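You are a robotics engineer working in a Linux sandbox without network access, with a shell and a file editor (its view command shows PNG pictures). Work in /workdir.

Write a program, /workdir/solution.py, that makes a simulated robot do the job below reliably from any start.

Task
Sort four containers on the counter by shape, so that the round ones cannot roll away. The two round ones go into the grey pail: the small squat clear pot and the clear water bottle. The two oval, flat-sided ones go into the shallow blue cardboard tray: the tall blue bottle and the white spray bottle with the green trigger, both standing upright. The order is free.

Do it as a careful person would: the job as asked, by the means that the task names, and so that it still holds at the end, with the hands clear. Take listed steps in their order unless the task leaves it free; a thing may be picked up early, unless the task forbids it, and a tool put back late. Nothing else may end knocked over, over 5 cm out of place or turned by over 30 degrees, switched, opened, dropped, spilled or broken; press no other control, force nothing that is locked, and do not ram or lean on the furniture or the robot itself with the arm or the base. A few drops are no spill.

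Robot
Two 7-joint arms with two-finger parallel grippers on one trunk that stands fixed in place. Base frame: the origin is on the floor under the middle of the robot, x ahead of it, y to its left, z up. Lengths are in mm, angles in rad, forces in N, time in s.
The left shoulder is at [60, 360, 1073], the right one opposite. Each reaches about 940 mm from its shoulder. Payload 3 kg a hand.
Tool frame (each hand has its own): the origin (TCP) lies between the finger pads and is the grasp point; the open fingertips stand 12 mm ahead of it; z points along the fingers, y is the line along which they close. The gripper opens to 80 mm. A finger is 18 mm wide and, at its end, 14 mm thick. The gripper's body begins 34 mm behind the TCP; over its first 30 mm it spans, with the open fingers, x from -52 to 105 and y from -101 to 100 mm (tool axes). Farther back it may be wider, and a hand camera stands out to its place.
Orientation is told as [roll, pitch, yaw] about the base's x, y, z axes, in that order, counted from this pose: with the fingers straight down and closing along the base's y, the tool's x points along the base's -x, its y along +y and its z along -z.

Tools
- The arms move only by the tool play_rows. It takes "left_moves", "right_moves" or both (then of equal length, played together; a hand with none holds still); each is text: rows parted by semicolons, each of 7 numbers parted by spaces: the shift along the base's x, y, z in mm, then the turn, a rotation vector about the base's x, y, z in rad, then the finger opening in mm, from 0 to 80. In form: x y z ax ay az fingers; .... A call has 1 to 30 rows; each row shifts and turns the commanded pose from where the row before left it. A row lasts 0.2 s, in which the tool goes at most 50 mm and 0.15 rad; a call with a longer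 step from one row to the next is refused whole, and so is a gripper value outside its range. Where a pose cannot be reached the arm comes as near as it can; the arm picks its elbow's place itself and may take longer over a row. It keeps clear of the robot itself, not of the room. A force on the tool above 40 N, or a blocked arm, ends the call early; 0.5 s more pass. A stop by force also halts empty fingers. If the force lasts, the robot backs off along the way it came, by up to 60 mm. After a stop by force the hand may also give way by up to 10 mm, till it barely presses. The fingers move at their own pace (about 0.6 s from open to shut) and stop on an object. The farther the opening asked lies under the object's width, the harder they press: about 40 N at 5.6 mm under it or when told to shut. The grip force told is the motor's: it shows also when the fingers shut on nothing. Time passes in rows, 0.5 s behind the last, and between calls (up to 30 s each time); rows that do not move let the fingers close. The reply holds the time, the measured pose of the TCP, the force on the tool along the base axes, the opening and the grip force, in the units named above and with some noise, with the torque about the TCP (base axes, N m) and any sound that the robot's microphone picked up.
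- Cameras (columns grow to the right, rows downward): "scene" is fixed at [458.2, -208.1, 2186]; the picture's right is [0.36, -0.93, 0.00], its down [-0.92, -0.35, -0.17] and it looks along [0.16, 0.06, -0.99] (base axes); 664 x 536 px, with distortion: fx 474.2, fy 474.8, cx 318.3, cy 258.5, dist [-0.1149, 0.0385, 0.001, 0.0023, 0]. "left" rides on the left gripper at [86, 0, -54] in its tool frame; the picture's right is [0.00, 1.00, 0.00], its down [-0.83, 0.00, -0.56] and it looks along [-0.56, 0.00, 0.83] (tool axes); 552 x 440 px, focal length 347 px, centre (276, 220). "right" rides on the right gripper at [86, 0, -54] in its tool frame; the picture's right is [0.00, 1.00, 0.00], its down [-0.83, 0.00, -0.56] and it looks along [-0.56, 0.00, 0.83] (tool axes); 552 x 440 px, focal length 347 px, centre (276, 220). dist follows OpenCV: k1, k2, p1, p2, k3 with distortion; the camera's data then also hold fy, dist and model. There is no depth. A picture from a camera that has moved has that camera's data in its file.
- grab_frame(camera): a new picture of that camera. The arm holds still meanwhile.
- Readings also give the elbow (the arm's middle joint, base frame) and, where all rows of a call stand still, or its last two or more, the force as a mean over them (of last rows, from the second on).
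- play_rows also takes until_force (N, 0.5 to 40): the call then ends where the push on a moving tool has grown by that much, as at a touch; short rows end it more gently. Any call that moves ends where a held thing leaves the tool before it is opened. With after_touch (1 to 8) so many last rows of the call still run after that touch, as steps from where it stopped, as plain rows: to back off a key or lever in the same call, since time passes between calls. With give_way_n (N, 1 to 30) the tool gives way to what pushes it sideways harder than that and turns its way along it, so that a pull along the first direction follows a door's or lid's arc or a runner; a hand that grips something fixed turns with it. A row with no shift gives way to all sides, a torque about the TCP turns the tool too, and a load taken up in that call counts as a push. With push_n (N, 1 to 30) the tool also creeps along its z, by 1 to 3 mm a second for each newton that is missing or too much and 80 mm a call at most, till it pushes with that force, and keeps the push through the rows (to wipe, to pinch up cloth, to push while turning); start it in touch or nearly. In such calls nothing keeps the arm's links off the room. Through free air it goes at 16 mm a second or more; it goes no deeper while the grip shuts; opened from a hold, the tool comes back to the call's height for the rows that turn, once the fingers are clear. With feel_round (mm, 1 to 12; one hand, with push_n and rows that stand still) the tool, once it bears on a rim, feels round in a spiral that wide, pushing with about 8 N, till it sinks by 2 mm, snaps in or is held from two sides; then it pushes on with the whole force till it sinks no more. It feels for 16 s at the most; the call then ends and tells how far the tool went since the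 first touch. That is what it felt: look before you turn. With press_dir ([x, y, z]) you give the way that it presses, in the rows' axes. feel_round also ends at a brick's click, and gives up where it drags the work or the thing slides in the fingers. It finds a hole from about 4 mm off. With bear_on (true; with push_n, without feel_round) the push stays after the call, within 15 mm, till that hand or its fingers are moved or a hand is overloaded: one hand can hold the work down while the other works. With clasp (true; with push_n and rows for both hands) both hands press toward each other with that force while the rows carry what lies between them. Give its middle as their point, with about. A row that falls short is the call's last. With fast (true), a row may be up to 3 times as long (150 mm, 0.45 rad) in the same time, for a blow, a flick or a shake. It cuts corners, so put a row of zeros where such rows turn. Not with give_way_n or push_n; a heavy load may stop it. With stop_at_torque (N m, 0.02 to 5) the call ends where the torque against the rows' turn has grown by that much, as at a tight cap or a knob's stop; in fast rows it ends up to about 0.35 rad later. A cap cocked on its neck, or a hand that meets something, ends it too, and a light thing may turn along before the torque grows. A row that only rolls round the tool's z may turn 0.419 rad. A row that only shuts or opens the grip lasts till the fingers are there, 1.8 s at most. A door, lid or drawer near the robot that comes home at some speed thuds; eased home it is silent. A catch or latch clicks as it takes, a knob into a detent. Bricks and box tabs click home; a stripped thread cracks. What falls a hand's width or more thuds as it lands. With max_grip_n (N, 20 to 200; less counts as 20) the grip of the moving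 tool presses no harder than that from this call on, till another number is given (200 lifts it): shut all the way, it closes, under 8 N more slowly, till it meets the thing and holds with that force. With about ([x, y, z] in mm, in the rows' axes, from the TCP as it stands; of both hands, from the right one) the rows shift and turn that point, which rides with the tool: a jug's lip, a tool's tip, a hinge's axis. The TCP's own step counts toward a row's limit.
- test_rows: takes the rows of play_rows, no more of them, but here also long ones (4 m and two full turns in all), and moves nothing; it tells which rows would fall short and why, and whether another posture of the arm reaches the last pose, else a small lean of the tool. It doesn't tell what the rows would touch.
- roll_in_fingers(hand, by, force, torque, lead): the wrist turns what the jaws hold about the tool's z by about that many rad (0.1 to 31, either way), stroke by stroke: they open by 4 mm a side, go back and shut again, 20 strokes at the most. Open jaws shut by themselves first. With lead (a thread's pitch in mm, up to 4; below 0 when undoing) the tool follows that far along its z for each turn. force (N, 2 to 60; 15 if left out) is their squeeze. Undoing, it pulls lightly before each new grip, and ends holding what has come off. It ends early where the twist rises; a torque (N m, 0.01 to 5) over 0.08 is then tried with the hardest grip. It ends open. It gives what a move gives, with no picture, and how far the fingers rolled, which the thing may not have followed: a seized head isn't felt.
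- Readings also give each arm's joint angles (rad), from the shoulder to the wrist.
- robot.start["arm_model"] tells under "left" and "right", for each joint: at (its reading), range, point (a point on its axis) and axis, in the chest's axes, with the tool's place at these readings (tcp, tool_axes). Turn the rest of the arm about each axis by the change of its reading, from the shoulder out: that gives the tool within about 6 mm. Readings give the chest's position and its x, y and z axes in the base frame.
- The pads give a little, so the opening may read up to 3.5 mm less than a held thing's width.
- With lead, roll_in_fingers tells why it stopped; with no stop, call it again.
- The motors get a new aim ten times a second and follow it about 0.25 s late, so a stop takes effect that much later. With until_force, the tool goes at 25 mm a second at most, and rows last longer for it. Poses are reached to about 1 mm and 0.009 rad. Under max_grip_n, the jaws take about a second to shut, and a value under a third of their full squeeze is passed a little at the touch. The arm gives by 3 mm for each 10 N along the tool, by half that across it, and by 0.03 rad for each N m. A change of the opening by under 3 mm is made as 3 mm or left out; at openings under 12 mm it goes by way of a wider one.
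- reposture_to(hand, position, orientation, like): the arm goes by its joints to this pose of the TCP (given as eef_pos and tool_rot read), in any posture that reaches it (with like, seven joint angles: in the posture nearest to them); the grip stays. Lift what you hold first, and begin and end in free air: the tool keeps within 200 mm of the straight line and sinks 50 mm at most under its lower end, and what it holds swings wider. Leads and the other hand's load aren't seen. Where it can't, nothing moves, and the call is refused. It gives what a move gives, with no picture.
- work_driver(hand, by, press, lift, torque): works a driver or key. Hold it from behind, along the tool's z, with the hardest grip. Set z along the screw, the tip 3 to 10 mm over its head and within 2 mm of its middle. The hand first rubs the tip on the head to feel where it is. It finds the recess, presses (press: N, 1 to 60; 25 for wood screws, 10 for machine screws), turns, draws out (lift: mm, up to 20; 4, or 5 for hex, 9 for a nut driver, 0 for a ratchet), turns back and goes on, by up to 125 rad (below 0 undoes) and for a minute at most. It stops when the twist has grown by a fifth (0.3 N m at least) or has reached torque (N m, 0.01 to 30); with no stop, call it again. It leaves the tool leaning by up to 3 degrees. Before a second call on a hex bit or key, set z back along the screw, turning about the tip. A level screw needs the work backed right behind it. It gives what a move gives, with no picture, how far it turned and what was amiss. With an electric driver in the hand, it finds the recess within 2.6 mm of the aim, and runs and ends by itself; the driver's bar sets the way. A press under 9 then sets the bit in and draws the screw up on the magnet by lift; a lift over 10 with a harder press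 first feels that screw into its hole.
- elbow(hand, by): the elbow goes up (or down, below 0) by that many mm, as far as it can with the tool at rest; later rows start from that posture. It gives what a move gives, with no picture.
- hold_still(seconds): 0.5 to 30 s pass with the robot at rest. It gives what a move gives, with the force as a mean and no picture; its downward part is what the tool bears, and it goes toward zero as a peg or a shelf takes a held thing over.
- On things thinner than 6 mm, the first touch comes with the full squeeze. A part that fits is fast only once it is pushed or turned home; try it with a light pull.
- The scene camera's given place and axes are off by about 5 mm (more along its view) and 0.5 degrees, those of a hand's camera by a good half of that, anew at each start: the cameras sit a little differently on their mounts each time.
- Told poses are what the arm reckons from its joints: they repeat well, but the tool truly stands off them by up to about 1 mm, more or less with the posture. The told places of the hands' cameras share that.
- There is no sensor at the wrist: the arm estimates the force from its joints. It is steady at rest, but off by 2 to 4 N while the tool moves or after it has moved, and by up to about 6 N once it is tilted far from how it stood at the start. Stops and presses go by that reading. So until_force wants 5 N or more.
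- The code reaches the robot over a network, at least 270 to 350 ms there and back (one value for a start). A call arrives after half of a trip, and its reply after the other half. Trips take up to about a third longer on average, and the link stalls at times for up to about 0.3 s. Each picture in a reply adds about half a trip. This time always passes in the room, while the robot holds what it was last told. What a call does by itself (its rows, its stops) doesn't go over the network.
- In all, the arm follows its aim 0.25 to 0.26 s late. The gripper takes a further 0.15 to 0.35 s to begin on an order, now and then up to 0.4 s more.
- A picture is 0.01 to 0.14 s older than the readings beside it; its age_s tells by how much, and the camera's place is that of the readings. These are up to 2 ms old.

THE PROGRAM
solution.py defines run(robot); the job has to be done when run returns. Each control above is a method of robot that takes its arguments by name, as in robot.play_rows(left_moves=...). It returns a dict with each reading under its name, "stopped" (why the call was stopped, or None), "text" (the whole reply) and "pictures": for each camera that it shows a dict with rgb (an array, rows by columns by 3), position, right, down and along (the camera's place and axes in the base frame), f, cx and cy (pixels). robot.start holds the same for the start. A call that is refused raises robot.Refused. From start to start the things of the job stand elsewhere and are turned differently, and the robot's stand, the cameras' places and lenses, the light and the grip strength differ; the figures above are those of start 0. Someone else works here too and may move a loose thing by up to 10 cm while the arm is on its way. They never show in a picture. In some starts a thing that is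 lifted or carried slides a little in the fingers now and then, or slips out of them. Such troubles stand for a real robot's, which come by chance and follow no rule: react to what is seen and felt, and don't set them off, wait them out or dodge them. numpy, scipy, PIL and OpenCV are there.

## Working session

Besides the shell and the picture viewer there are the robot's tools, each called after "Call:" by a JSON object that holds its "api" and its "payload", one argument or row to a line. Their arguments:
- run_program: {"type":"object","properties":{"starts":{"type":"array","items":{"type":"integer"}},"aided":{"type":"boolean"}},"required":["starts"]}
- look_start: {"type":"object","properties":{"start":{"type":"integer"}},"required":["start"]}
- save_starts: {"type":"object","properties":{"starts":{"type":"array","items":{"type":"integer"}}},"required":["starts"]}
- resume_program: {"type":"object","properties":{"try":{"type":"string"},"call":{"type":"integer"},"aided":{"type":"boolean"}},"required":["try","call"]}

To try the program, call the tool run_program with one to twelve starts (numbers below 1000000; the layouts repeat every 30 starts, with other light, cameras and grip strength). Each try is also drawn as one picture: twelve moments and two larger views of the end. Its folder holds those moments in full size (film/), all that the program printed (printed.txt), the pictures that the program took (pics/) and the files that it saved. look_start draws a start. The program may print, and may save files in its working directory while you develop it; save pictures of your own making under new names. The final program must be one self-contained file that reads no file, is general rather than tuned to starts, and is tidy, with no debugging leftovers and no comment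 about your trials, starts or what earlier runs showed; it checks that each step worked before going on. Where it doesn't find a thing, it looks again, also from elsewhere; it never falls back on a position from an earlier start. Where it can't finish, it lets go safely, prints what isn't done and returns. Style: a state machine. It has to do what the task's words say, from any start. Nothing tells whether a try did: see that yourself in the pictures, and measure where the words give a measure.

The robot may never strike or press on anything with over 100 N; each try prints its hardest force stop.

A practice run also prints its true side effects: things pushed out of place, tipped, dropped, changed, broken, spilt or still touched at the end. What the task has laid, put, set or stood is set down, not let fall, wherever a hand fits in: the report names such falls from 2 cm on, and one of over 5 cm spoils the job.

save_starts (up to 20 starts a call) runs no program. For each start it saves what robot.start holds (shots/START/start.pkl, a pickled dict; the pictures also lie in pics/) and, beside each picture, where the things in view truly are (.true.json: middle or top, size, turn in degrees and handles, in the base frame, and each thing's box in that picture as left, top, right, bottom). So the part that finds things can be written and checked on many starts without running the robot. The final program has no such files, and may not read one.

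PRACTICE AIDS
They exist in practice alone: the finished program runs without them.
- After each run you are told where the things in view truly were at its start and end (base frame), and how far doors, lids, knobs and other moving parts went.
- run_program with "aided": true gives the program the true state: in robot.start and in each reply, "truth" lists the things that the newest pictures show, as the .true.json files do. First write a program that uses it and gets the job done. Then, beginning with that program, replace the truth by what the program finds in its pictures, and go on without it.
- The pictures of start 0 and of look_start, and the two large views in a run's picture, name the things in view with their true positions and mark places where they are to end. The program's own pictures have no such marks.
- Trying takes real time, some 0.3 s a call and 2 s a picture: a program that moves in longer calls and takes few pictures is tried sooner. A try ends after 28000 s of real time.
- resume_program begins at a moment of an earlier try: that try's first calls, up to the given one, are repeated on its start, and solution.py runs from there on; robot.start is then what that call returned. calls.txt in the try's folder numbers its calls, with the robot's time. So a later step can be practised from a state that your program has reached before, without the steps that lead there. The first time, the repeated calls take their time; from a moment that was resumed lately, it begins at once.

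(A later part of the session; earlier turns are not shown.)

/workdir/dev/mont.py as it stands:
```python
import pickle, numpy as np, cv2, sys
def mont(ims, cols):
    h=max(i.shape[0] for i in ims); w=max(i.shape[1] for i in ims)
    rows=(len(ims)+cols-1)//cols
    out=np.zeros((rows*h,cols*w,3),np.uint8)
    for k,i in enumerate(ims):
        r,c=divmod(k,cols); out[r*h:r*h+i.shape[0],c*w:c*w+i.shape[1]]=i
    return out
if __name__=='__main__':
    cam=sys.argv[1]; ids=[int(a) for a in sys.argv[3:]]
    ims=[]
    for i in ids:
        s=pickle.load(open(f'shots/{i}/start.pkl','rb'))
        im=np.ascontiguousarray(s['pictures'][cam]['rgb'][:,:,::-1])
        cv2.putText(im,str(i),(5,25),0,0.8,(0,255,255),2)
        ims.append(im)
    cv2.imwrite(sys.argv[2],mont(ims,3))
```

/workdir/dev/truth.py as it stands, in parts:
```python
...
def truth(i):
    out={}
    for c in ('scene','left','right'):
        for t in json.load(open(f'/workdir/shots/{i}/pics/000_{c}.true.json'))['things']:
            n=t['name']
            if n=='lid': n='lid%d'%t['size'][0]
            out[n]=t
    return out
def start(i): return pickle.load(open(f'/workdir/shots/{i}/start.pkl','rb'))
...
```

```bash
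cd /workdir && cat > dev/t2.py <<'E'
from truth import *
for i in range(20):
    T=truth(i); s=start(i); c=s['pictures']['scene']
    print(i,s['left_eef_pos'],s['right_eef_pos'],s['left_tool_rot'],s['chest position'],c['position'],c['f'],c['rgb'].shape,s['pictures']['left']['f'],s['pictures']['left']['rgb'].shape, 'dist' in s['pictures']['left'])
for i in range(20):
    T=truth(i)
    print(i,T.get('pail grey'), T.get('spray bottle trigger'), T.get('spray paint can'))
E
cd dev; python3 t2.py; cd ..; python3 dev/mont.py right view/m1.png 0 1 2 3 4 5 6 7 8;  python3 dev/mont.py left view/m2.png 0 1 2 3 4 5 6 7 8
```

```text
0 [481.0, 63.0, 1319.1] [405.0, -268.0, 1383.3] [0.002, 0.0, 0.0] [0.0, -0.0, 1072.8] [ 458.2 -208.1 2186. ] 474.2 (536, 664, 3) 346.8 (440, 552, 3) False
1 [467.3, 130.3, 1305.6] [506.8, -327.6, 1396.5] [0.0, 0.0, 0.0] [-0.0, 0.0, 1073.0] [ 656.6 -222.  2270.8] 360.7 (536, 664, 3) 346.8 (440, 552, 3) False
2 [474.8, 99.6, 1292.2] [547.1, -421.0, 1363.0] [0.0, 0.0, 0.0] [-0.1, 0.1, 1073.1] [ 913.6  912.7 2077.4] 644.0 (536, 664, 3) 346.8 (440, 552, 3) False
3 [407.6, 54.4, 1393.2] [465.1, -315.8, 1306.9] [0.0, 0.0, 0.0] [0.1, -0.0, 1073.0] [ 675.  -323.2 2232.5] 456.7 (536, 664, 3) 346.8 (440, 552, 3) False
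4 [547.2, 111.1, 1291.6] [401.3, -368.2, 1364.5] [0.0, 0.0, 0.0] [0.1, -0.1, 1073.0] [ 839.4 -394.  2242.9] 491.0 (536, 664, 3) 346.8 (440, 552, 3) False
5 [336.0, -2.0, 1366.5] [465.8, -463.7, 1315.1] [0.0, 0.0, -0.001] [0.1, -0.0, 1073.0] [ 824.2 -314.6 2222.6] 450.1 (536, 664, 3) 346.8 (440, 552, 3) False
6 [406.4, 58.7, 1358.4] [517.4, -343.8, 1322.7] [0.0, 0.0, 0.0] [-0.0, -0.1, 1072.9] [ 536.3  595.3 1772.1] 489.1 (536, 664, 3) 346.8 (440, 552, 3) False
7 [555.6, 177.6, 1335.8] [521.0, -354.9, 1370.7] [0.0, -0.002, 0.0] [-0.0, 0.0, 1073.0] [ 490.5 -257.4 2252.1] 518.9 (536, 664, 3) 346.8 (440, 552, 3) False
8 [477.9, 82.9, 1333.8] [454.8, -398.3, 1305.0] [0.002, 0.002, -0.002] [0.1, 0.0, 1072.9] [ 950.1 -484.5 2147.4] 449.8 (536, 664, 3) 346.8 (440, 552, 3) False
9 [514.0, 127.5, 1304.8] [500.0, -419.9, 1368.9] [0.0, 0.0, -0.002] [0.0, -0.0, 1072.9] [ 801.7 -575.4 2187.5] 363.2 (536, 664, 3) 346.8 (440, 552, 3) False
10 [475.8, 92.7, 1308.1] [503.0, -315.9, 1332.7] [0.0, 0.0, 0.0] [0.1, -0.0, 1073.0] [ 577.4  729.6 2079.8] 654.9 (536, 664, 3) 346.8 (440, 552, 3) False
11 [461.4, 148.6, 1392.9] [465.1, -254.7, 1322.3] [0.0, -0.002, 0.0] [0.1, 0.1, 1072.9] [ 461.  -372.1 2181.1] 550.9 (536, 664, 3) 346.8 (440, 552, 3) False
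12 [524.0, 185.2, 1354.3] [453.0, -253.6, 1329.9] [0.002, 0.0, 0.0] [-0.1, -0.0, 1073.2] [ 822.8 -334.6 2172.8] 491.7 (536, 664, 3) 346.8 (440, 552, 3) False
13 [484.7, 30.9, 1320.6] [385.5, -294.6, 1395.8] [-0.002, -0.002, 0.0] [0.1, -0.0, 1073.1] [ 415.8 -326.9 2192.6] 476.5 (536, 664, 3) 346.8 (440, 552, 3) False
14 [473.4, 105.6, 1297.7] [462.1, -397.8, 1359.7] [0.0, 0.0, 0.0] [0.1, -0.2, 1073.0] [ 738.   -33.7 2192.8] 494.6 (536, 664, 3) 346.8 (440, 552, 3) False
15 [403.7, 73.8, 1388.9] [474.9, -350.8, 1374.8] [0.0, 0.0, 0.0] [0.0, -0.0, 1073.0] [-134.3 -850.3 1530.3] 556.2 (536, 664, 3) 346.8 (440, 552, 3) False
16 [483.0, 52.6, 1303.9] [470.2, -451.6, 1398.7] [0.0, -0.002, -0.002] [-0.1, 0.1, 1073.1] [ 763.8 -322.4 2170.4] 535.1 (536, 664, 3) 346.8 (440, 552, 3) False
17 [484.2, 28.6, 1293.3] [519.1, -465.6, 1349.5] [0.0, -0.002, -0.002] [0.0, 0.0, 1072.8] [ 379.9  770.7 2034.9] 638.3 (536, 664, 3) 346.8 (440, 552, 3) False
18 [455.1, 167.3, 1387.0] [502.8, -263.0, 1363.7] [0.0, 0.0, -0.002] [0.1, 0.0, 1073.0] [ 855.6 -512.3 2146.1] 409.5 (536, 664, 3) 346.8 (440, 552, 3) False
19 [482.8, 50.7, 1298.1] [568.8, -351.7, 1321.9] [0.0, 0.0, 0.002] [-0.0, 0.1, 1073.0] [ 791.9  505.8 1855.8] 526.5 (536, 664, 3) 346.8 (440, 552, 3) False
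0 {'name': 'pail grey', 'top': [715.0, 210.0, 919.0], 'size': [100.0, 100.0], 'yaw': -12.0} None None
1 {'name': 'pail grey', 'top': [638.0, 346.0, 919.0], 'size': [100.0, 100.0], 'yaw': 134.0} None None
2 None None None
3 {'name': 'pail grey', 'top': [764.0, 185.0, 919.0], 'size': [100.0, 100.0], 'yaw': 61.0} {'name': 'spray bottle trigger', 'centre': [836.0, -369.0, 1140.0], 'handles': [[829.0, -368.0, 1135.0]], 'moves': 'turns', 'axis': [-0.09, -1.0, 0.0], 'pivot': [840.0, -369.0, 1163.0], 'now': -0.0, 'shut_open': [0.0, 20.0], 'box': [226, 398, 241, 435]} None
4 {'name': 'pail grey', 'top': [595.0, 249.0, 919.0], 'size': [100.0, 100.0], 'yaw': 8.0} None None
5 {'name': 'pail grey', 'top': [728.0, 130.0, 919.0], 'size': [100.0, 100.0], 'yaw': 99.0} None None
6 None {'name': 'spray bottle trigger', 'centre': [791.0, -318.0, 1140.0], 'handles': [[791.0, -311.0, 1135.0]], 'moves': 'turns', 'axis': [-1.0, 0.07, 0.0], 'pivot': [790.0, -322.0, 1163.0], 'now': -0.0, 'shut_open': [0.0, 20.0], 'box': [290, 343, 303, 378]} None
7 {'name': 'pail grey', 'top': [499.0, 315.0, 919.0], 'size': [100.0, 100.0], 'yaw': 129.0} None {'name': 'spray paint can', 'centre': [858.0, 190.0, 1016.0], 'size': [65.0, 65.0, 203.0], 'yaw': 80.0, 'tilt': 0, 'foot_top_z': [915.0, 1118.0]}
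8 None {'name': 'spray bottle trigger', 'centre': [763.0, -396.0, 1140.0], 'handles': [[761.0, -403.0, 1135.0]], 'moves': 'turns', 'axis': [0.95, -0.3, 0.0], 'pivot': [764.0, -393.0, 1163.0], 'now': -0.0, 'shut_open': [0.0, 20.0], 'box': [268, 371, 283, 412]} None
9 None {'name': 'spray bottle trigger', 'centre': [810.0, -394.0, 1140.0], 'handles': [[813.0, -400.0, 1135.0]], 'moves': 'turns', 'axis': [0.92, 0.39, 0.0], 'pivot': [809.0, -390.0, 1163.0], 'now': -0.0, 'shut_open': [0.0, 20.0], 'box': [290, 327, 301, 356]} None
10 None None None
11 {'name': 'pail grey', 'top': [667.0, 224.0, 919.0], 'size': [100.0, 100.0], 'yaw': 149.0} {'name': 'spray bottle trigger', 'centre': [775.0, -274.0, 1140.0], 'handles': [[775.0, -267.0, 1135.0]], 'moves': 'turns', 'axis': [-0.99, 0.12, 0.0], 'pivot': [774.0, -278.0, 1163.0], 'now': -0.0, 'shut_open': [0.0, 20.0], 'box': [255, 361, 268, 395]} None
12 {'name': 'pail grey', 'top': [608.0, 279.0, 919.0], 'size': [100.0, 100.0], 'yaw': -173.0} {'name': 'spray bottle trigger', 'centre': [763.0, -164.0, 1140.0], 'handles': [[759.0, -159.0, 1135.0]], 'moves': 'turns', 'axis': [-0.82, -0.58, 0.0], 'pivot': [766.0, -167.0, 1163.0], 'now': -0.0, 'shut_open': [0.0, 20.0], 'box': [343, 354, 356, 392]} None
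13 {'name': 'pail grey', 'top': [679.0, 233.0, 919.0], 'size': [100.0, 100.0], 'yaw': 77.0} None None
14 {'name': 'pail grey', 'top': [677.0, 180.0, 919.0], 'size': [100.0, 100.0], 'yaw': 126.0} {'name': 'spray bottle trigger', 'centre': [756.0, -375.0, 1140.0], 'handles': [[754.0, -381.0, 1135.0]], 'moves': 'turns', 'axis': [0.96, -0.29, 0.0], 'pivot': [757.0, -371.0, 1163.0], 'now': -0.0, 'shut_open': [0.0, 20.0], 'box': [290, 325, 304, 358]} None
15 None None None
16 {'name': 'pail grey', 'top': [696.0, 92.0, 919.0], 'size': [100.0, 100.0], 'yaw': -177.0} {'name': 'spray bottle trigger', 'centre': [788.0, -344.0, 1140.0], 'handles': [[782.0, -342.0, 1135.0]], 'moves': 'turns', 'axis': [-0.29, -0.96, 0.0], 'pivot': [792.0, -345.0, 1163.0], 'now': -0.0, 'shut_open': [0.0, 20.0], 'box': [347, 316, 361, 345]} None
17 None {'name': 'spray bottle trigger', 'centre': [613.0, -383.0, 1140.0], 'handles': [[608.0, -388.0, 1135.0]], 'moves': 'turns', 'axis': [0.78, -0.62, 0.0], 'pivot': [615.0, -380.0, 1163.0], 'now': -0.0, 'shut_open': [0.0, 20.0], 'box': [351, 198, 376, 226]} None
18 None None None
19 {'name': 'pail grey', 'top': [629.0, 148.0, 919.0], 'size': [100.0, 100.0], 'yaw': 14.0} {'name': 'spray bottle trigger', 'centre': [663.0, -186.0, 1140.0], 'handles': [[670.0, -184.0, 1135.0]], 'moves': 'turns', 'axis': [-0.23, 0.97, 0.0], 'pivot': [659.0, -187.0, 1163.0], 'now': -0.0, 'shut_open': [0.0, 20.0], 'box': [452, 217, 471, 248]} None
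```

View /workdir/view/m1.png

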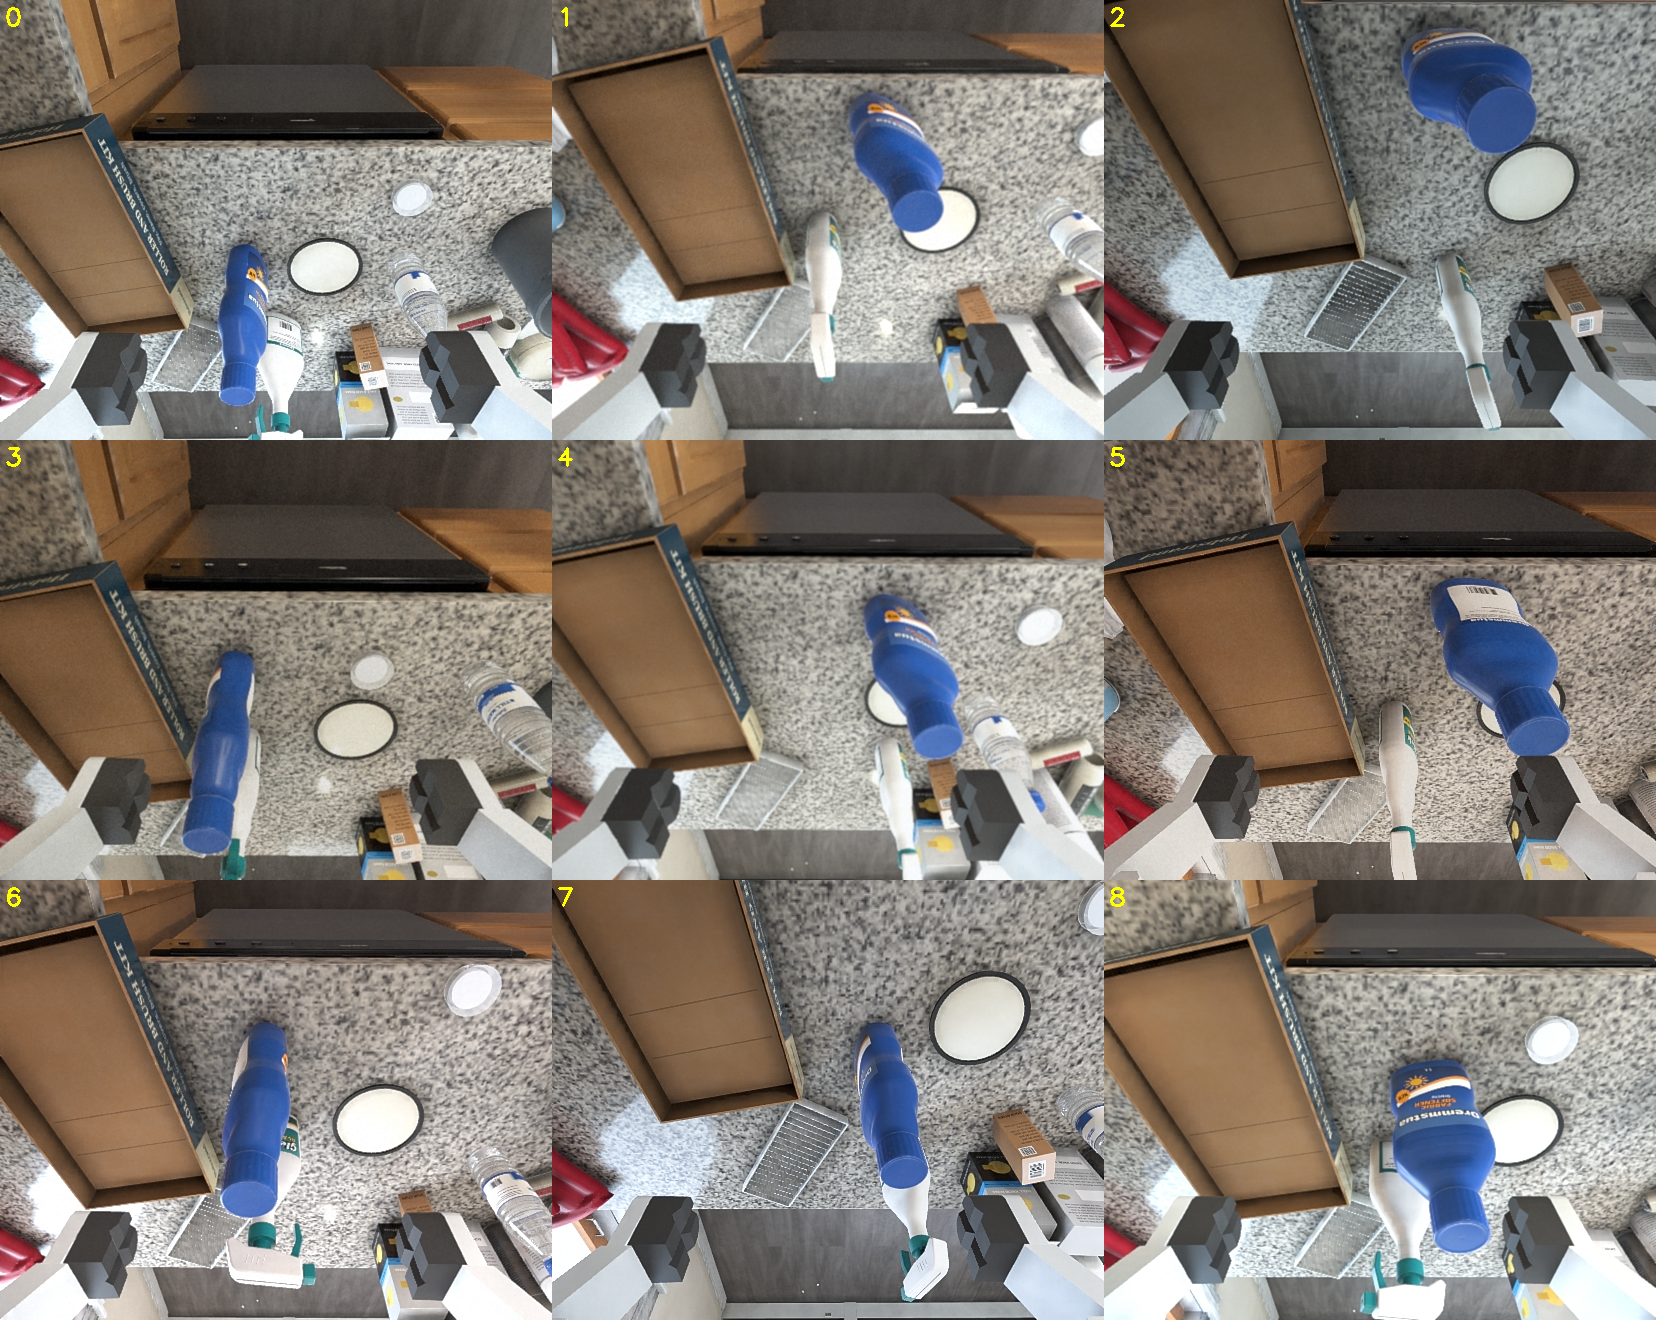

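View /workdir/view/m2.png

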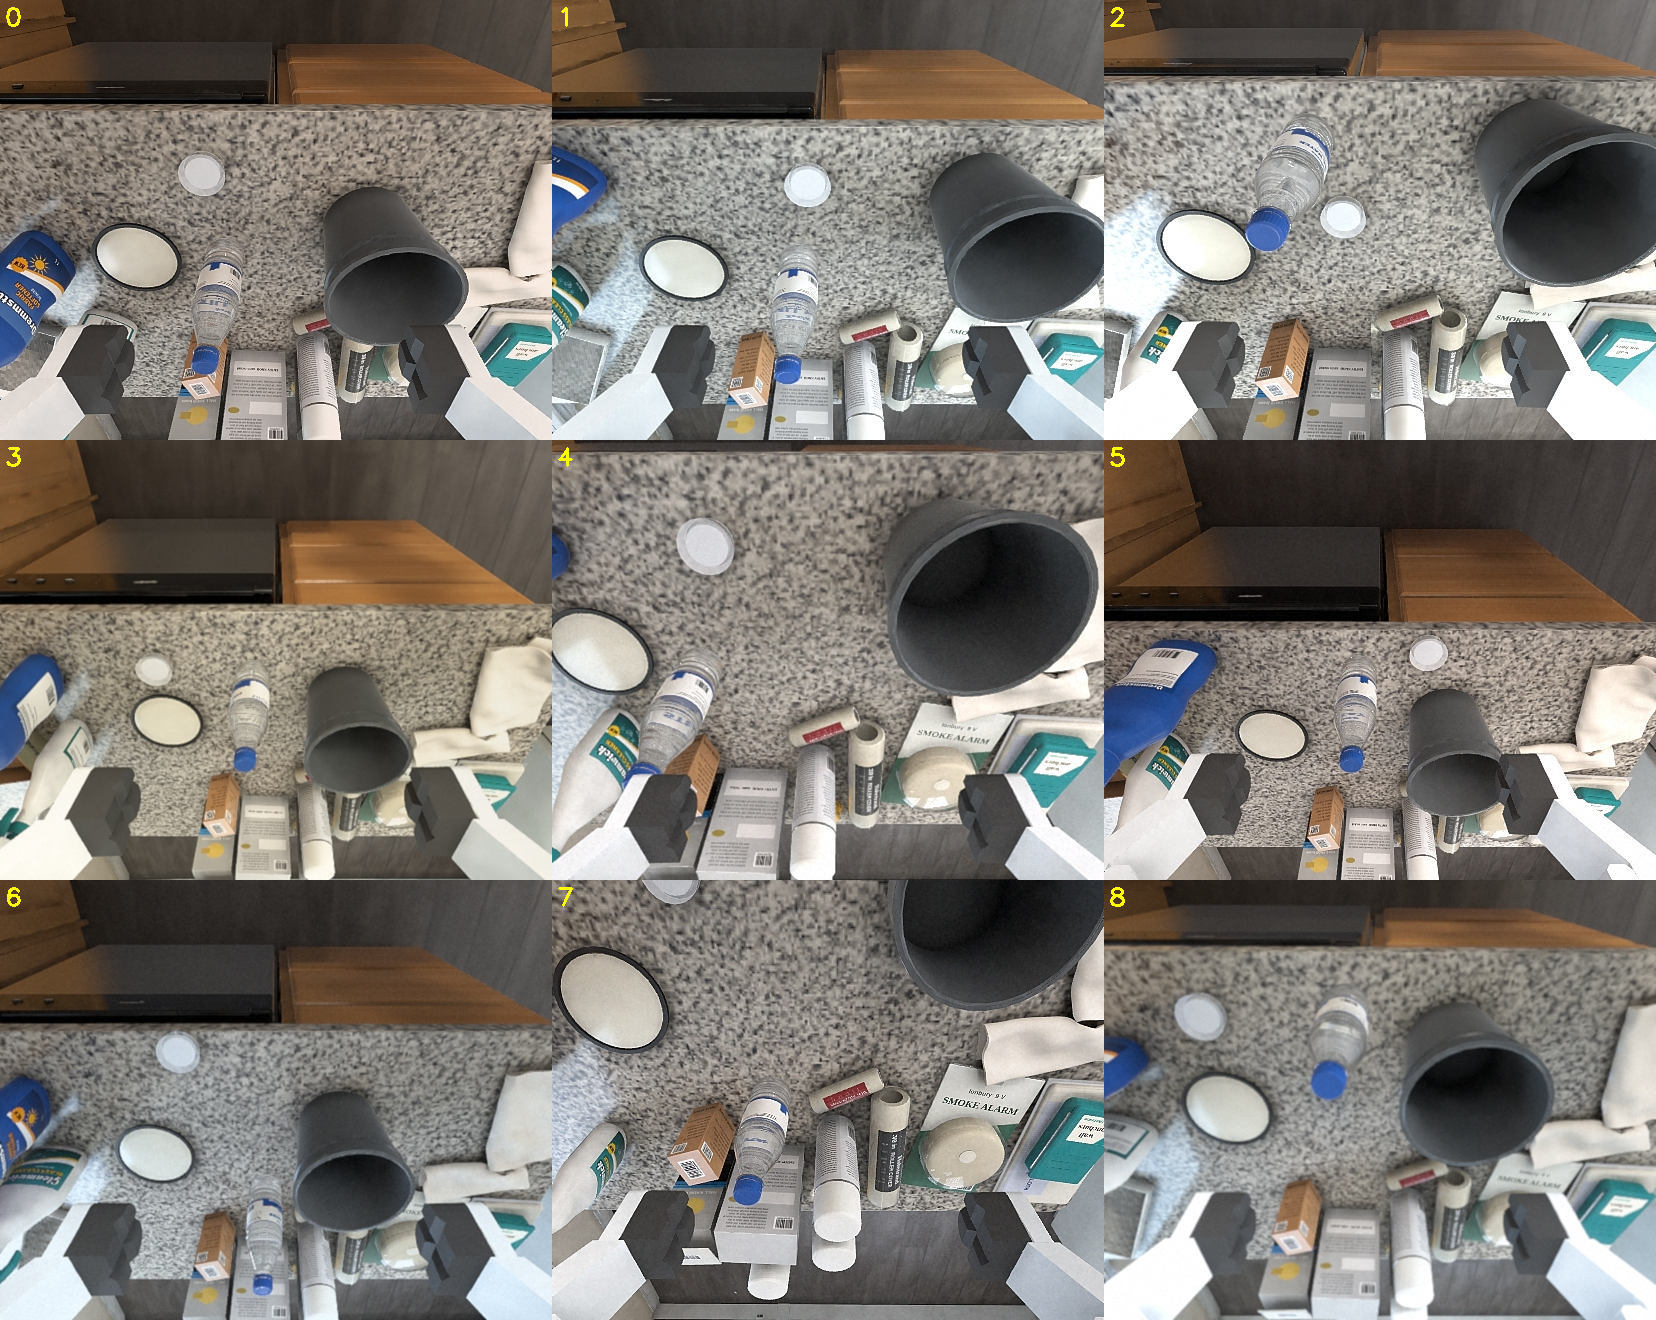

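```bash
cd /workdir && cat > dev/base.py <<'E'
import numpy as np, cv2, pickle
from scipy.spatial.transform import Rotation as Rot
R0=np.diag([-1.,1.,-1.])
def rot_of(rpy): return Rot.from_euler('xyz',rpy).as_matrix()@R0
def rpy_of(R): return Rot.from_matrix(R@R0).as_euler('xyz')
def rv(v): return Rot.from_rotvec(v).as_matrix()
def tool_R(head,tilt,spin):
    """tool leaning by tilt toward heading head, spun about its own z."""
    return rv([0,0,head])@rv([0,-tilt,0])@rv([0,0,spin])@R0
class Bot:
    def __init__(s,robot):
        s.r=robot; s.last=robot.start; s.open={'left':80,'right':80}; s.n=0
    def pose(s,h): return np.array(s.last[h+'_eef_pos']),rot_of(s.last[h+'_tool_rot'])
    def rows(s,h,p,R=None,grip=None,step=40,astep=0.12):
        p0,Ra=s.pose(h)
        if R is None: R=Ra
        if grip is not None: s.open[h]=grip
        d=np.array(p)-p0; w=Rot.from_matrix(R@Ra.T).as_rotvec()
        n=int(max(1,np.ceil(np.linalg.norm(d)/step),np.ceil(np.linalg.norm(w)/astep)))
        return [' '.join('%.4f'%v for v in [*(d/n),*(w/n),s.open[h]])]*n
    def move(s,h,p,R=None,grip=None,step=40,astep=0.12,**kw):
        rows=s.rows(h,p,R,grip,step,astep)
        for i in range(0,len(rows),30):
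            s.last=s.r.play_rows(**{h+'_moves':';'.join(rows[i:i+30])},**kw)
            if s.last['stopped']: print('STOP',s.last['stopped']); break
        q,Rq=s.pose(h)
        print(h,'t',s.last['t'],'to',np.round(p),'err',np.round(q-p,1),None if R is None else np.round(Rot.from_matrix(Rq@R.T).magnitude(),3),'q',s.last[h+'_joint angles'],'F',s.last[h+'_force'],'open',s.last[h+'_opening'],s.last[h+'_finger_force'],list(s.last.get('pictures',{})))
        return s.last
    def grip(s,h,g,**kw):
        s.open[h]=g
        s.last=s.r.play_rows(**{h+'_moves':'0 0 0 0 0 0 %.1f'%g},**kw)
        print(h,'grip',g,'->',s.last[h+'_opening'],s.last[h+'_finger_force'],s.last['stopped'],s.last[h+'_force'])
    def shot(s,c,name=None):
        o=s.r.grab_frame(camera=c); s.n+=1
        pickle.dump({'pic':o['pictures'][c],'truth':o.get('truth'),'last':{k:v for k,v in s.last.items() if k not in('pictures',)}},open('shot_%02d_%s.pkl'%(s.n,name or c),'wb'))
        return o
E
cat > dev/ex1.py <<'E'
def run(robot):
    b=Bot(robot)
    print(robot.start['truth'])
    print([a for a in dir(robot) if not a.startswith('_')])
    o=b.move('left',[481,200,1350]); print(o['text']); print(o.keys())
    o=b.shot('left'); print(o['text']); print(o.keys())
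    o=robot.test_rows(left_moves='600 0 0 0 0 0 80'); print(o['text'], o.keys())
    o=robot.test_rows(left_moves='100 0 0 0 0 0 80'); print(o['text'])
    # look straight down into the pail
    b.move('left',[715,210,1250],tool_R(0,0,0)); b.shot('left')
    b.move('left',[715,210,1250],tool_R(0,-0.3,0)); b.shot('left')
    b.move('left',[715,210,1130],tool_R(0,-0.3,0)); b.shot('left')
    b.move('left',[715,210,1250],tool_R(0,0,0))
    b.move('left',[500,210,1250],tool_R(0,0,0))
    b.move('left',[440,210,1100],tool_R(0,0.7,0)); b.shot('left')
    b.move('left',[520,0,1100],tool_R(0,0.7,0)); b.shot('left')
    b.move('left',[618,-39,1060],tool_R(0,0,0)); b.shot('left')
    b.move('left',[618,-39,990],tool_R(0,0,0)); b.shot('left')
    b.move('left',[618,-39,930],tool_R(0,0,0),step=15); b.shot('left')
    b.grip('left',55,max_grip_n=20); b.shot('left')
    b.move('left',[618,-39,1150],tool_R(0,0,0),step=25); b.shot('left')
    b.move('left',[715,210,1150],tool_R(0,0,0),step=25); b.shot('left')
    o=b.move('left',[715,210,1030],tool_R(0,0,0),step=10,until_force=6); print(o['text']); b.shot('left'); b.shot('scene')
    b.grip('left',80); print(b.last['text']); b.shot('left')
    b.move('left',[715,210,1250],tool_R(0,-0.3,0)); b.shot('left')
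E
cat dev/base.py dev/ex1.py > solution.py
```

```text
(no output)
```

Call:
{"api": "run_program", "payload": {
  "starts": [0],
  "aided": true
}}

```text
start 0: the program ran to its end; ended at 48 s after 35 calls; force stops 0; side effects: none; picture: runs/002_start0/film.png
truly, at the start (base frame, mm): spray bottle middle [948.0, -264.0, 1050.0], turned 59.0 degrees; painting set box top [705.0, -600.0, 918.0], turned -169.0 degrees; fabric softener middle [777.0, -322.0, 1046.0], turned -163.0 degrees; touch-up pot middle [618.0, -39.0, 925.0], turned -170.0 degrees; pail grey top [715.0, 210.0, 919.0], turned -12.0 degrees; water bottle middle [771.0, -20.0, 1021.0], turned 99.0 degrees; lid middle [771.0, -20.0, 1125.0], turned 99.0 degrees; lid middle [777.0, -322.0, 1163.0], turned -163.0 degrees; paint pail middle [715.0, 210.0, 998.0], turned -12.0 degrees
truly, at the end (base frame, mm): spray bottle middle [948.0, -264.0, 1050.0], turned 59.0 degrees; painting set box top [705.0, -600.0, 918.0], turned -169.0 degrees; fabric softener middle [777.0, -322.0, 1046.0], turned -163.0 degrees; touch-up pot middle [714.0, 210.0, 929.0], turned -171.0 degrees; pail grey top [715.0, 210.0, 919.0], turned -12.0 degrees; water bottle middle [771.0, -20.0, 1021.0], turned 99.0 degrees; paint pail middle [715.0, 210.0, 998.0], turned -12.0 degrees; lid middle [771.0, -20.0, 1125.0], turned 99.0 degrees; mini roller cover middle [918.0, 155.0, 933.0], turned -64.0 degrees; spray paint can middle [1008.0, 140.0, 1016.0], turned 80.0 degrees; small terry rag middle [840.0, 451.0, 929.0], its own corners [[869.0, 548.0, 921.0], [836.0, 540.0, 933.0], [816.0, 365.0, 925.0], [869.0, 351.0, 918.0]], 33% lying open; terry rag middle [690.0, 514.0, 927.0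], its own corners [[606.0, 551.0, 922.0], [576.0, 508.0, 925.0], [746.0, 510.0, 933.0], [794.0, 563.0, 919.0]], 35% lying open; roller cover middle [1035.0, 228.0, 945.0], turned 2.0 degrees; spray paint can middle [1080.0, 136.0, 1016.0], turned 130.0 degrees; lid middle [777.0, -322.0, 1163.0], turned -163.0 degrees; peninsula top drawer middle [755.0, 326.0, 774.0], slid to 0.0 (shut 0.0, open 400.0)
truly, parts that move: peninsula top drawer slides from 0 (shut) to 400 (open) mm: 0 at the start, 0 to 0 on the way, 0 at the end; spray bottle trigger turns from 0 (shut) to 20 (open) degrees: -0 at the start, -0 to -0 on the way, -0 at the end; dishwasher rinse button slides from 0 (shut) to 3 (open) mm: -0 at the start, -0 to -0 on the way, -0 at the end; dishwasher start button slides from 0 (shut) to 3 (open) mm: -0 at the start, -0 to -0 on the way, -0 at the end
553, 0.813, 1.258, -0.393, 1.489, 0.82] F [-0.4, -2.2, -1.1] open 64.0 18.7 []
left t 35.9 to [ 715  210 1150] err [ 0.   0.  -0.7] 0.004 q [-0.333, 0.468, 0.745, 1.351, -0.311, 1.445, 0.394] F [-1.0, -1.8, -0.9] open 64.0 19.0 []
STOP stopped in row 12 (left hand): the force on the tool changed by as much as was asked; the commanded pose now lies on the row's line, as far along as the tool got
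left t 41.9 to [ 715  210 1030] err [ 0.  -0.2 15.6] 0.004 q [-0.363, 0.506, 0.73, 1.571, -0.354, 1.204, 0.433] F [-0.7, 0.2, -0.6] open 64.0 19.1 []
t: 41.9
left_eef_pos: [715.0, 209.8, 1045.6]
left_tool_rot: [0.002, 0.003, 0.0]
left_force: [-0.7, 0.2, -0.6]
left_ft_torque: [-0.09, -0.1, 0.01]
left_opening: 64.0
left_finger_force: 19.1
left_joint angles: [-0.363, 0.506, 0.73, 1.571, -0.354, 1.204, 0.433]
left_elbow: [272.9, 381.9, 1319.0]
right_eef_pos: [404.9, -268.1, 1383.3]
right_tool_rot: [0.0, 0.002, 0.0]
right_force: [0.4, 0.7, -1.4]
right_ft_torque: [-0.17, 0.04, -0.08]
right_opening: 80.1
right_finger_force: 0.1
right_joint angles: [0.099, -0.475, 0.101, 1.724, 0.049, 1.892, 0.206]
right_elbow: [-12.0, -358.9, 1392.2]
left joints allow a turn about the tool's z of: [4.363, -1.745]
chest position: [0.0, -0.0, 1072.8]
chest axes: [[1.0, 0.0, 0.0], [0.0, 1.0, 0.0], [0.0, 0.0, 1.0]]
stopped in row 12 (left hand): the force on the tool changed by as much as was asked; the commanded pose now lies on the row's line, as far along as the tool got
left grip 80 -> 79.8 0.1 None [-0.6, 0.4, -0.6]
t: 44.2
left_eef_pos: [715.0, 209.7, 1045.8]
left_tool_rot: [0.002, 0.002, 0.0]
left_force: [-0.6, 0.4, -0.6]
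left_mean force: [-0.62, 0.37, -0.34]
left_ft_torque: [-0.14, -0.05, -0.05]
left_opening: 79.8
left_finger_force: 0.1
left_joint angles: [-0.363, 0.506, 0.73, 1.571, -0.354, 1.204, 0.433]
left_elbow: [272.9, 381.9, 1320.0]
right_eef_pos: [404.9, -268.0, 1383.3]
right_tool_rot: [0.0, 0.002, 0.0]
right_force: [0.4, 0.4, -1.7]
right_mean force: [0.41, 0.4, -1.7]
right_ft_torque: [-0.13, 0.05, -0.06]
right_opening: 80.1
right_finger_force: 0.0
right_joint angles: [0.099, -0.475, 0.101, 1.724, 0.049, 1.892, 0.206]
right_elbow: [-12.0, -358.9, 1392.2]
left joints allow a turn about the tool's z of: [4.363, -1.745]
chest position: [0.0, -0.0, 1072.8]
chest axes: [[1.0, 0.0, 0.0], [0.0, 1.0, 0.0], [0.0, 0.0, 1.0]]
heard: thud
left t 47.0 to [ 715  210 1250] err [ -0.8   0.7 -50.4] 0.077 q [0.021, 0.831, 0.585, 0.501, -0.363, 2.082, 0.337] F [-1.0, -0.8, -1.5] open 79.8 0.1 []
```

```bash
cd /workdir && ls runs/002_start0 runs/002_start0/pics && cut -c1-400 runs/002_start0/printed.txt | head -120; cat runs/002_start0/calls.txt | cut -c1-200 | head -8
```

```text
runs/002_start0:
calls.txt
film
film.png
pics
printed.txt
shot_01_left.pkl
shot_02_left.pkl
shot_03_left.pkl
shot_04_left.pkl
shot_05_left.pkl
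shot_06_left.pkl
shot_07_left.pkl
shot_08_left.pkl
shot_09_left.pkl
shot_10_left.pkl
shot_11_left.pkl
shot_12_left.pkl
shot_13_left.pkl
shot_14_scene.pkl
shot_15_left.pkl
shot_16_left.pkl
solution.py

runs/002_start0/pics:
000_left.json
000_left.png
000_right.json
000_right.png
000_scene.json
000_scene.png
002_left.json
002_left.png
007_left.json
007_left.png
009_left.json
009_left.png
011_left.json
011_left.png
016_left.json
016_left.png
019_left.json
019_left.png
022_left.json
022_left.png
024_left.json
024_left.png
026_left.json
026_left.png
029_left.json
029_left.png
031_left.json
031_left.png
034_left.json
034_left.png
037_left.json
037_left.png
038_scene.json
038_scene.png
040_left.json
040_left.png
042_left.json
042_left.png
[{'name': 'spray bottle', 'centre': [948.0, -264.0, 1050.0], 'size': [111.0, 58.0, 270.0], 'yaw': 59.0, 'tilt': 0, 'foot_top_z': [915.0, 1185.0]}, {'name': 'painting set box', 'top': [705.0, -600.0, 918.0], 'size': [400.0, 215.0], 'yaw': -169.0}, {'name': 'fabric softener', 'centre': [777.0, -322.0, 1046.0], 'size': [112.0, 66.0, 263.0], 'yaw': -163.0, 'tilt': 0, 'foot_top_z': [915.0, 1178.0]}, {'
['Refused', 'start']
left t 1.5 to [ 481  200 1350] err [-0.1  0.8 -0.1] None q [0.41, -0.25, -0.04, 1.62, -0.009, 1.772, 0.37] F [-1.5, -1.0, 0.3] open 80.1 0.0 []
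t: 1.5
left_eef_pos: [480.9, 200.8, 1349.9]
left_tool_rot: [-0.002, 0.0, 0.0]
left_force: [-1.5, -1.0, 0.3]
left_ft_torque: [-0.11, -0.29, 0.01]
left_opening: 80.1
left_finger_force: 0.0
left_joint angles: [0.41, -0.25, -0.04, 1.62, -0.009, 1.772, 0.37]
left_elbow: [63.1, 361.9, 1399.9]
right_eef_pos: [405.1, -268.2, 1383.2]
right_tool_rot: [0.0, 0.002, 0.0]
right_force: [-0.2, -0.2, -0.9]
right_ft_torque: [-0.12, 0.03, 0.04]
right_opening: 80.1
right_finger_force: 0.0
right_joint angles: [0.099, -0.475, 0.101, 1.724, 0.049, 1.892, 0.206]
right_elbow: [-12.0, -358.9, 1392.2]
left joints allow a turn about the tool's z of: [4.189, -1.745]
chest position: [0.1, -0.1, 1072.8]
chest axes: [[1.0, 0.0, -0.0001], [0.0, 1.0, 0.0001], [0.0001, -0.0001, 1.0]]
dict_keys(['stopped', 'text', 't', 'left_eef_pos', 'left_tool_rot', 'left_force', 'left_ft_torque', 'left_opening', 'left_finger_force', 'left_joint angles', 'left_elbow', 'right_eef_pos', 'right_tool_rot', 'right_force', 'right_ft_torque', 'right_opening', 'right_finger_force', 'right_joint angles', 'right_elbow', "left joints allow a turn about the tool's z of", 'chest position', 'chest axes', '
taken
dict_keys(['stopped', 'text', 'taken', 'truth', 'pictures'])
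left hand would fall short: row 1 (row 1: the arm is stretched; short by 421.0 mm and 0.0 rad; no clear posture reaches the last pose from here) dict_keys(['stopped', 'text', 'left hand would fall short', 'truth', 'pictures'])
every row is in reach
left t 5.5 to [ 715  210 1250] err [-0.8 -0.2  0.5] 0.002 q [0.291, 0.471, -0.105, 0.948, 0.047, 1.724, 0.206] F [-1.2, -1.0, -1.2] open 80.1 0.0 []
left t 7.3 to [ 715  210 1250] err [-0.8 -0.6 -0.4] 0.201 q [0.25, 0.71, -0.087, 0.524, 0.086, 2.005, 0.213] F [-0.9, -1.6, -1.4] open 80.1 0.0 []
left t 9.5 to [ 715  210 1130] err [-0.5  0.5 -0.9] 0.003 q [0.244, 0.684, -0.077, 0.878, 0.105, 1.874, 0.195] F [-2.2, -1.3, -2.2] open 80.1 0.0 []
left t 11.6 to [ 715  210 1250] err [ 0.6 -0.7  0. ] 0.005 q [0.281, 0.483, -0.091, 0.929, 0.045, 1.737, 0.208] F [-0.8, -1.4, -1.6] open 80.1 0.0 []
left t 14.4 to [ 500  210 1250] err [ 0.1 -0.3 -0.2] 0.004 q [0.358, -0.29, -0.024, 1.925, -0.01, 1.508, 0.337] F [-0.8, -1.5, -2.5] open 80.1 0.0 []
left t 16.4 to [ 440  210 1100] err [0.8 0.9 0.3] 0.011 q [0.19, -0.74, 0.213, 2.897, -0.368, 0.332, 0.707] F [-1.8, 0.6, 0.0] open 80.1 0.2 []
left t 18.9 to [ 520    0 1100] err [-0.1 -0.2  0. ] 0.006 q [-0.171, -0.152, 0.862, 2.283, -0.695, 0.513, 1.255] F [-1.4, 1.6, -1.5] open 80.1 0.1 []
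left t 22.1 to [ 618  -39 1060] err [-0.1  1.   0.5] 0.007 q [0.002, 0.569, 0.805, 1.48, -0.414, 1.265, 0.85] F [-0.5, -0.7, -0.5] open 80.1 0.0 []
left t 23.9 to [618 -39 990] err [-0.4 -0.6 -0.5] 0.004 q [0.026, 0.628, 0.752, 1.567, -0.457, 1.133, 0.88] F [0.2, -0.5, -1.4] open 80.1 0.0 []
left t 26.0 to [618 -39 930] err [ 0.3 -0.2  0.1] 0.006 q [0.058, 0.693, 0.696, 1.611, -0.508, 1.023, 0.909] F [-0.1, -0.8, -0.2] open 80.1 0.0 []
left grip 55 -> 64.0 18.9 None [0.1, -0.7, -0.4]
left t 32.5 to [ 618  -39 1150] err [ 0.3 -0.3 -1.4] 0.002 q [0.056, 0.553, 0.813, 1.258, -0.393, 1.489, 0.82] F [-0.4, -2.2, -1.1] open 64.0 18.7 []
left t 35.9 to [ 715  210 1150] err [ 0.   0.  -0.7] 0.004 q [-0.333, 0.468, 0.745, 1.351, -0.311, 1.445, 0.394] F [-1.0, -1.8, -0.9] open 64.0 19.0 []
STOP stopped in row 12 (left hand): the force on the tool changed by as much as was asked; the commanded pose now lies on the row's line, as far along as the tool got
left t 41.9 to [ 715  210 1030] err [ 0.  -0.2 15.6] 0.004 q [-0.363, 0.506, 0.73, 1.571, -0.354, 1.204, 0.433] F [-0.7, 0.2, -0.6] open 64.0 19.1 []
t: 41.9
left_eef_pos: [715.0, 209.8, 1045.6]
left_tool_rot: [0.002, 0.003, 0.0]
left_force: [-0.7, 0.2, -0.6]
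left_ft_torque: [-0.09, -0.1, 0.01]
left_opening: 64.0
left_finger_force: 19.1
left_joint angles: [-0.363, 0.506, 0.73, 1.571, -0.354, 1.204, 0.433]
left_elbow: [272.9, 381.9, 1319.0]
right_eef_pos: [404.9, -268.1, 1383.3]
right_tool_rot: [0.0, 0.002, 0.0]
right_force: [0.4, 0.7, -1.4]
right_ft_torque: [-0.17, 0.04, -0.08]
right_opening: 80.1
right_finger_force: 0.1
right_joint angles: [0.099, -0.475, 0.101, 1.724, 0.049, 1.892, 0.206]
right_elbow: [-12.0, -358.9, 1392.2]
left joints allow a turn about the tool's z of: [4.363, -1.745]
chest position: [0.0, -0.0, 1072.8]
chest axes: [[1.0, 0.0, 0.0], [0.0, 1.0, 0.0], [0.0, 0.0, 1.0]]
stopped in row 12 (left hand): the force on the tool changed by as much as was asked; the commanded pose now lies on the row's line, as far along as the tool got
left grip 80 -> 79.8 0.1 None [-0.6, 0.4, -0.6]
t: 44.2
left_eef_pos: [715.0, 209.7, 1045.8]
left_tool_rot: [0.002, 0.002, 0.0]
left_force: [-0.6, 0.4, -0.6]
left_mean force: [-0.62, 0.37, -0.34]
left_ft_torque: [-0.14, -0.05, -0.05]
left_opening: 79.8
left_finger_force: 0.1
left_joint angles: [-0.363, 0.506, 0.73, 1.571, -0.354, 1.204, 0.433]
left_elbow: [272.9, 381.9, 1320.0]
right_eef_pos: [404.9, -268.0, 1383.3]
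right_tool_rot: [0.0, 0.002, 0.0]
right_force: [0.4, 0.4, -1.7]
right_mean force: [0.41, 0.4, -1.7]
right_ft_torque: [-0.13, 0.05, -0.06]
right_opening: 80.1
right_finger_force: 0.0
right_joint angles: [0.099, -0.475, 0.101, 1.724, 0.049, 1.892, 0.206]
right_elbow: [-12.0, -358.9, 1392.2]
left joints allow a turn about the tool's z of: [4.363, -1.745]
chest position: [0.0, -0.0, 1072.8]
chest axes: [[1.0, 0.0, 0.0], [0.0, 1.0, 0.0], [0.0, 0.0, 1.0]]
heard: thud
left t 47.0 to [ 715  210 1250] err [ -0.8   0.7 -50.4] 0.077 q [0.021, 0.831, 0.585, 0.501, -0.363, 2.082, 0.337] F [-1.0, -0.8, -1.5] open 79.8 0.1 []
1 1.5 s play_rows
2 1.8 s grab_frame
3 2.3 s test_rows
4 2.6 s test_rows
5 5.5 s play_rows
6 5.8 s grab_frame
7 7.3 s play_rows
8 7.7 s grab_frame
```

View /workdir/runs/002_start0/film.png

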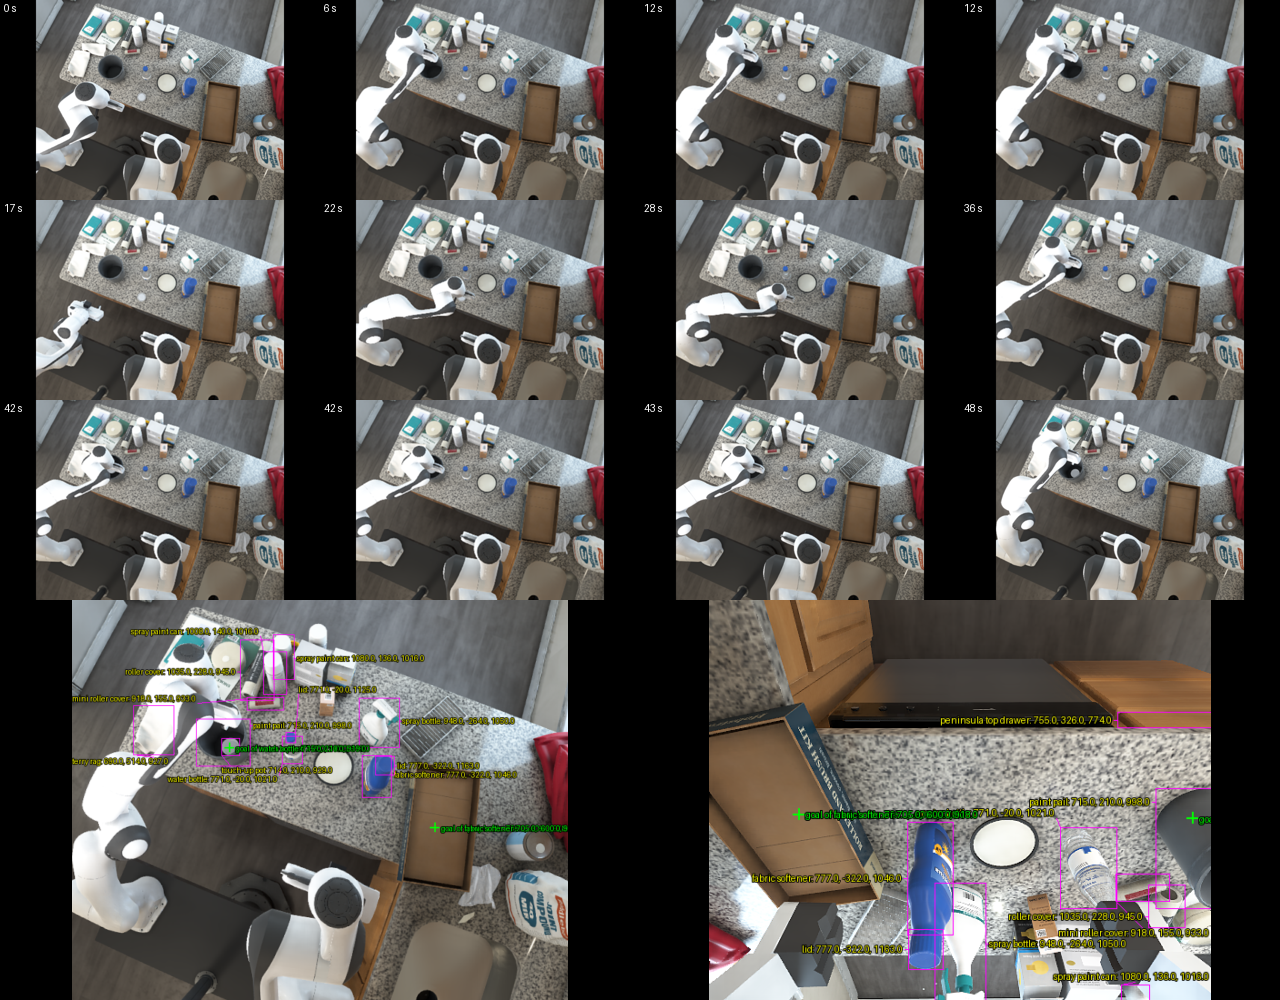

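```bash
cd /workdir && cat > dev/mp.py <<'E'
import sys,cv2,glob,os
from mont import mont
out=sys.argv[1]; cols=int(sys.argv[2]); sc=float(sys.argv[3]); ims=[]
for f in sys.argv[4:]:
    im=cv2.imread(f); im=cv2.resize(im,None,fx=sc,fy=sc,interpolation=cv2.INTER_AREA if sc<1 else cv2.INTER_CUBIC)
    cv2.putText(im,os.path.basename(f)[:-4],(5,16),0,0.5,(0,255,255),1); ims.append(im)
cv2.imwrite(out,mont(ims,cols))
E
cd runs/002_start0/pics; python3 /workdir/dev/mp.py /workdir/view/m1.png 3 1 011_left.png 016_left.png 019_left.png 022_left.png 024_left.png 026_left.png 029_left.png 031_left.png 034_left.png 037_left.png 040_left.png 042_left.png
```

```text
(no output)
```

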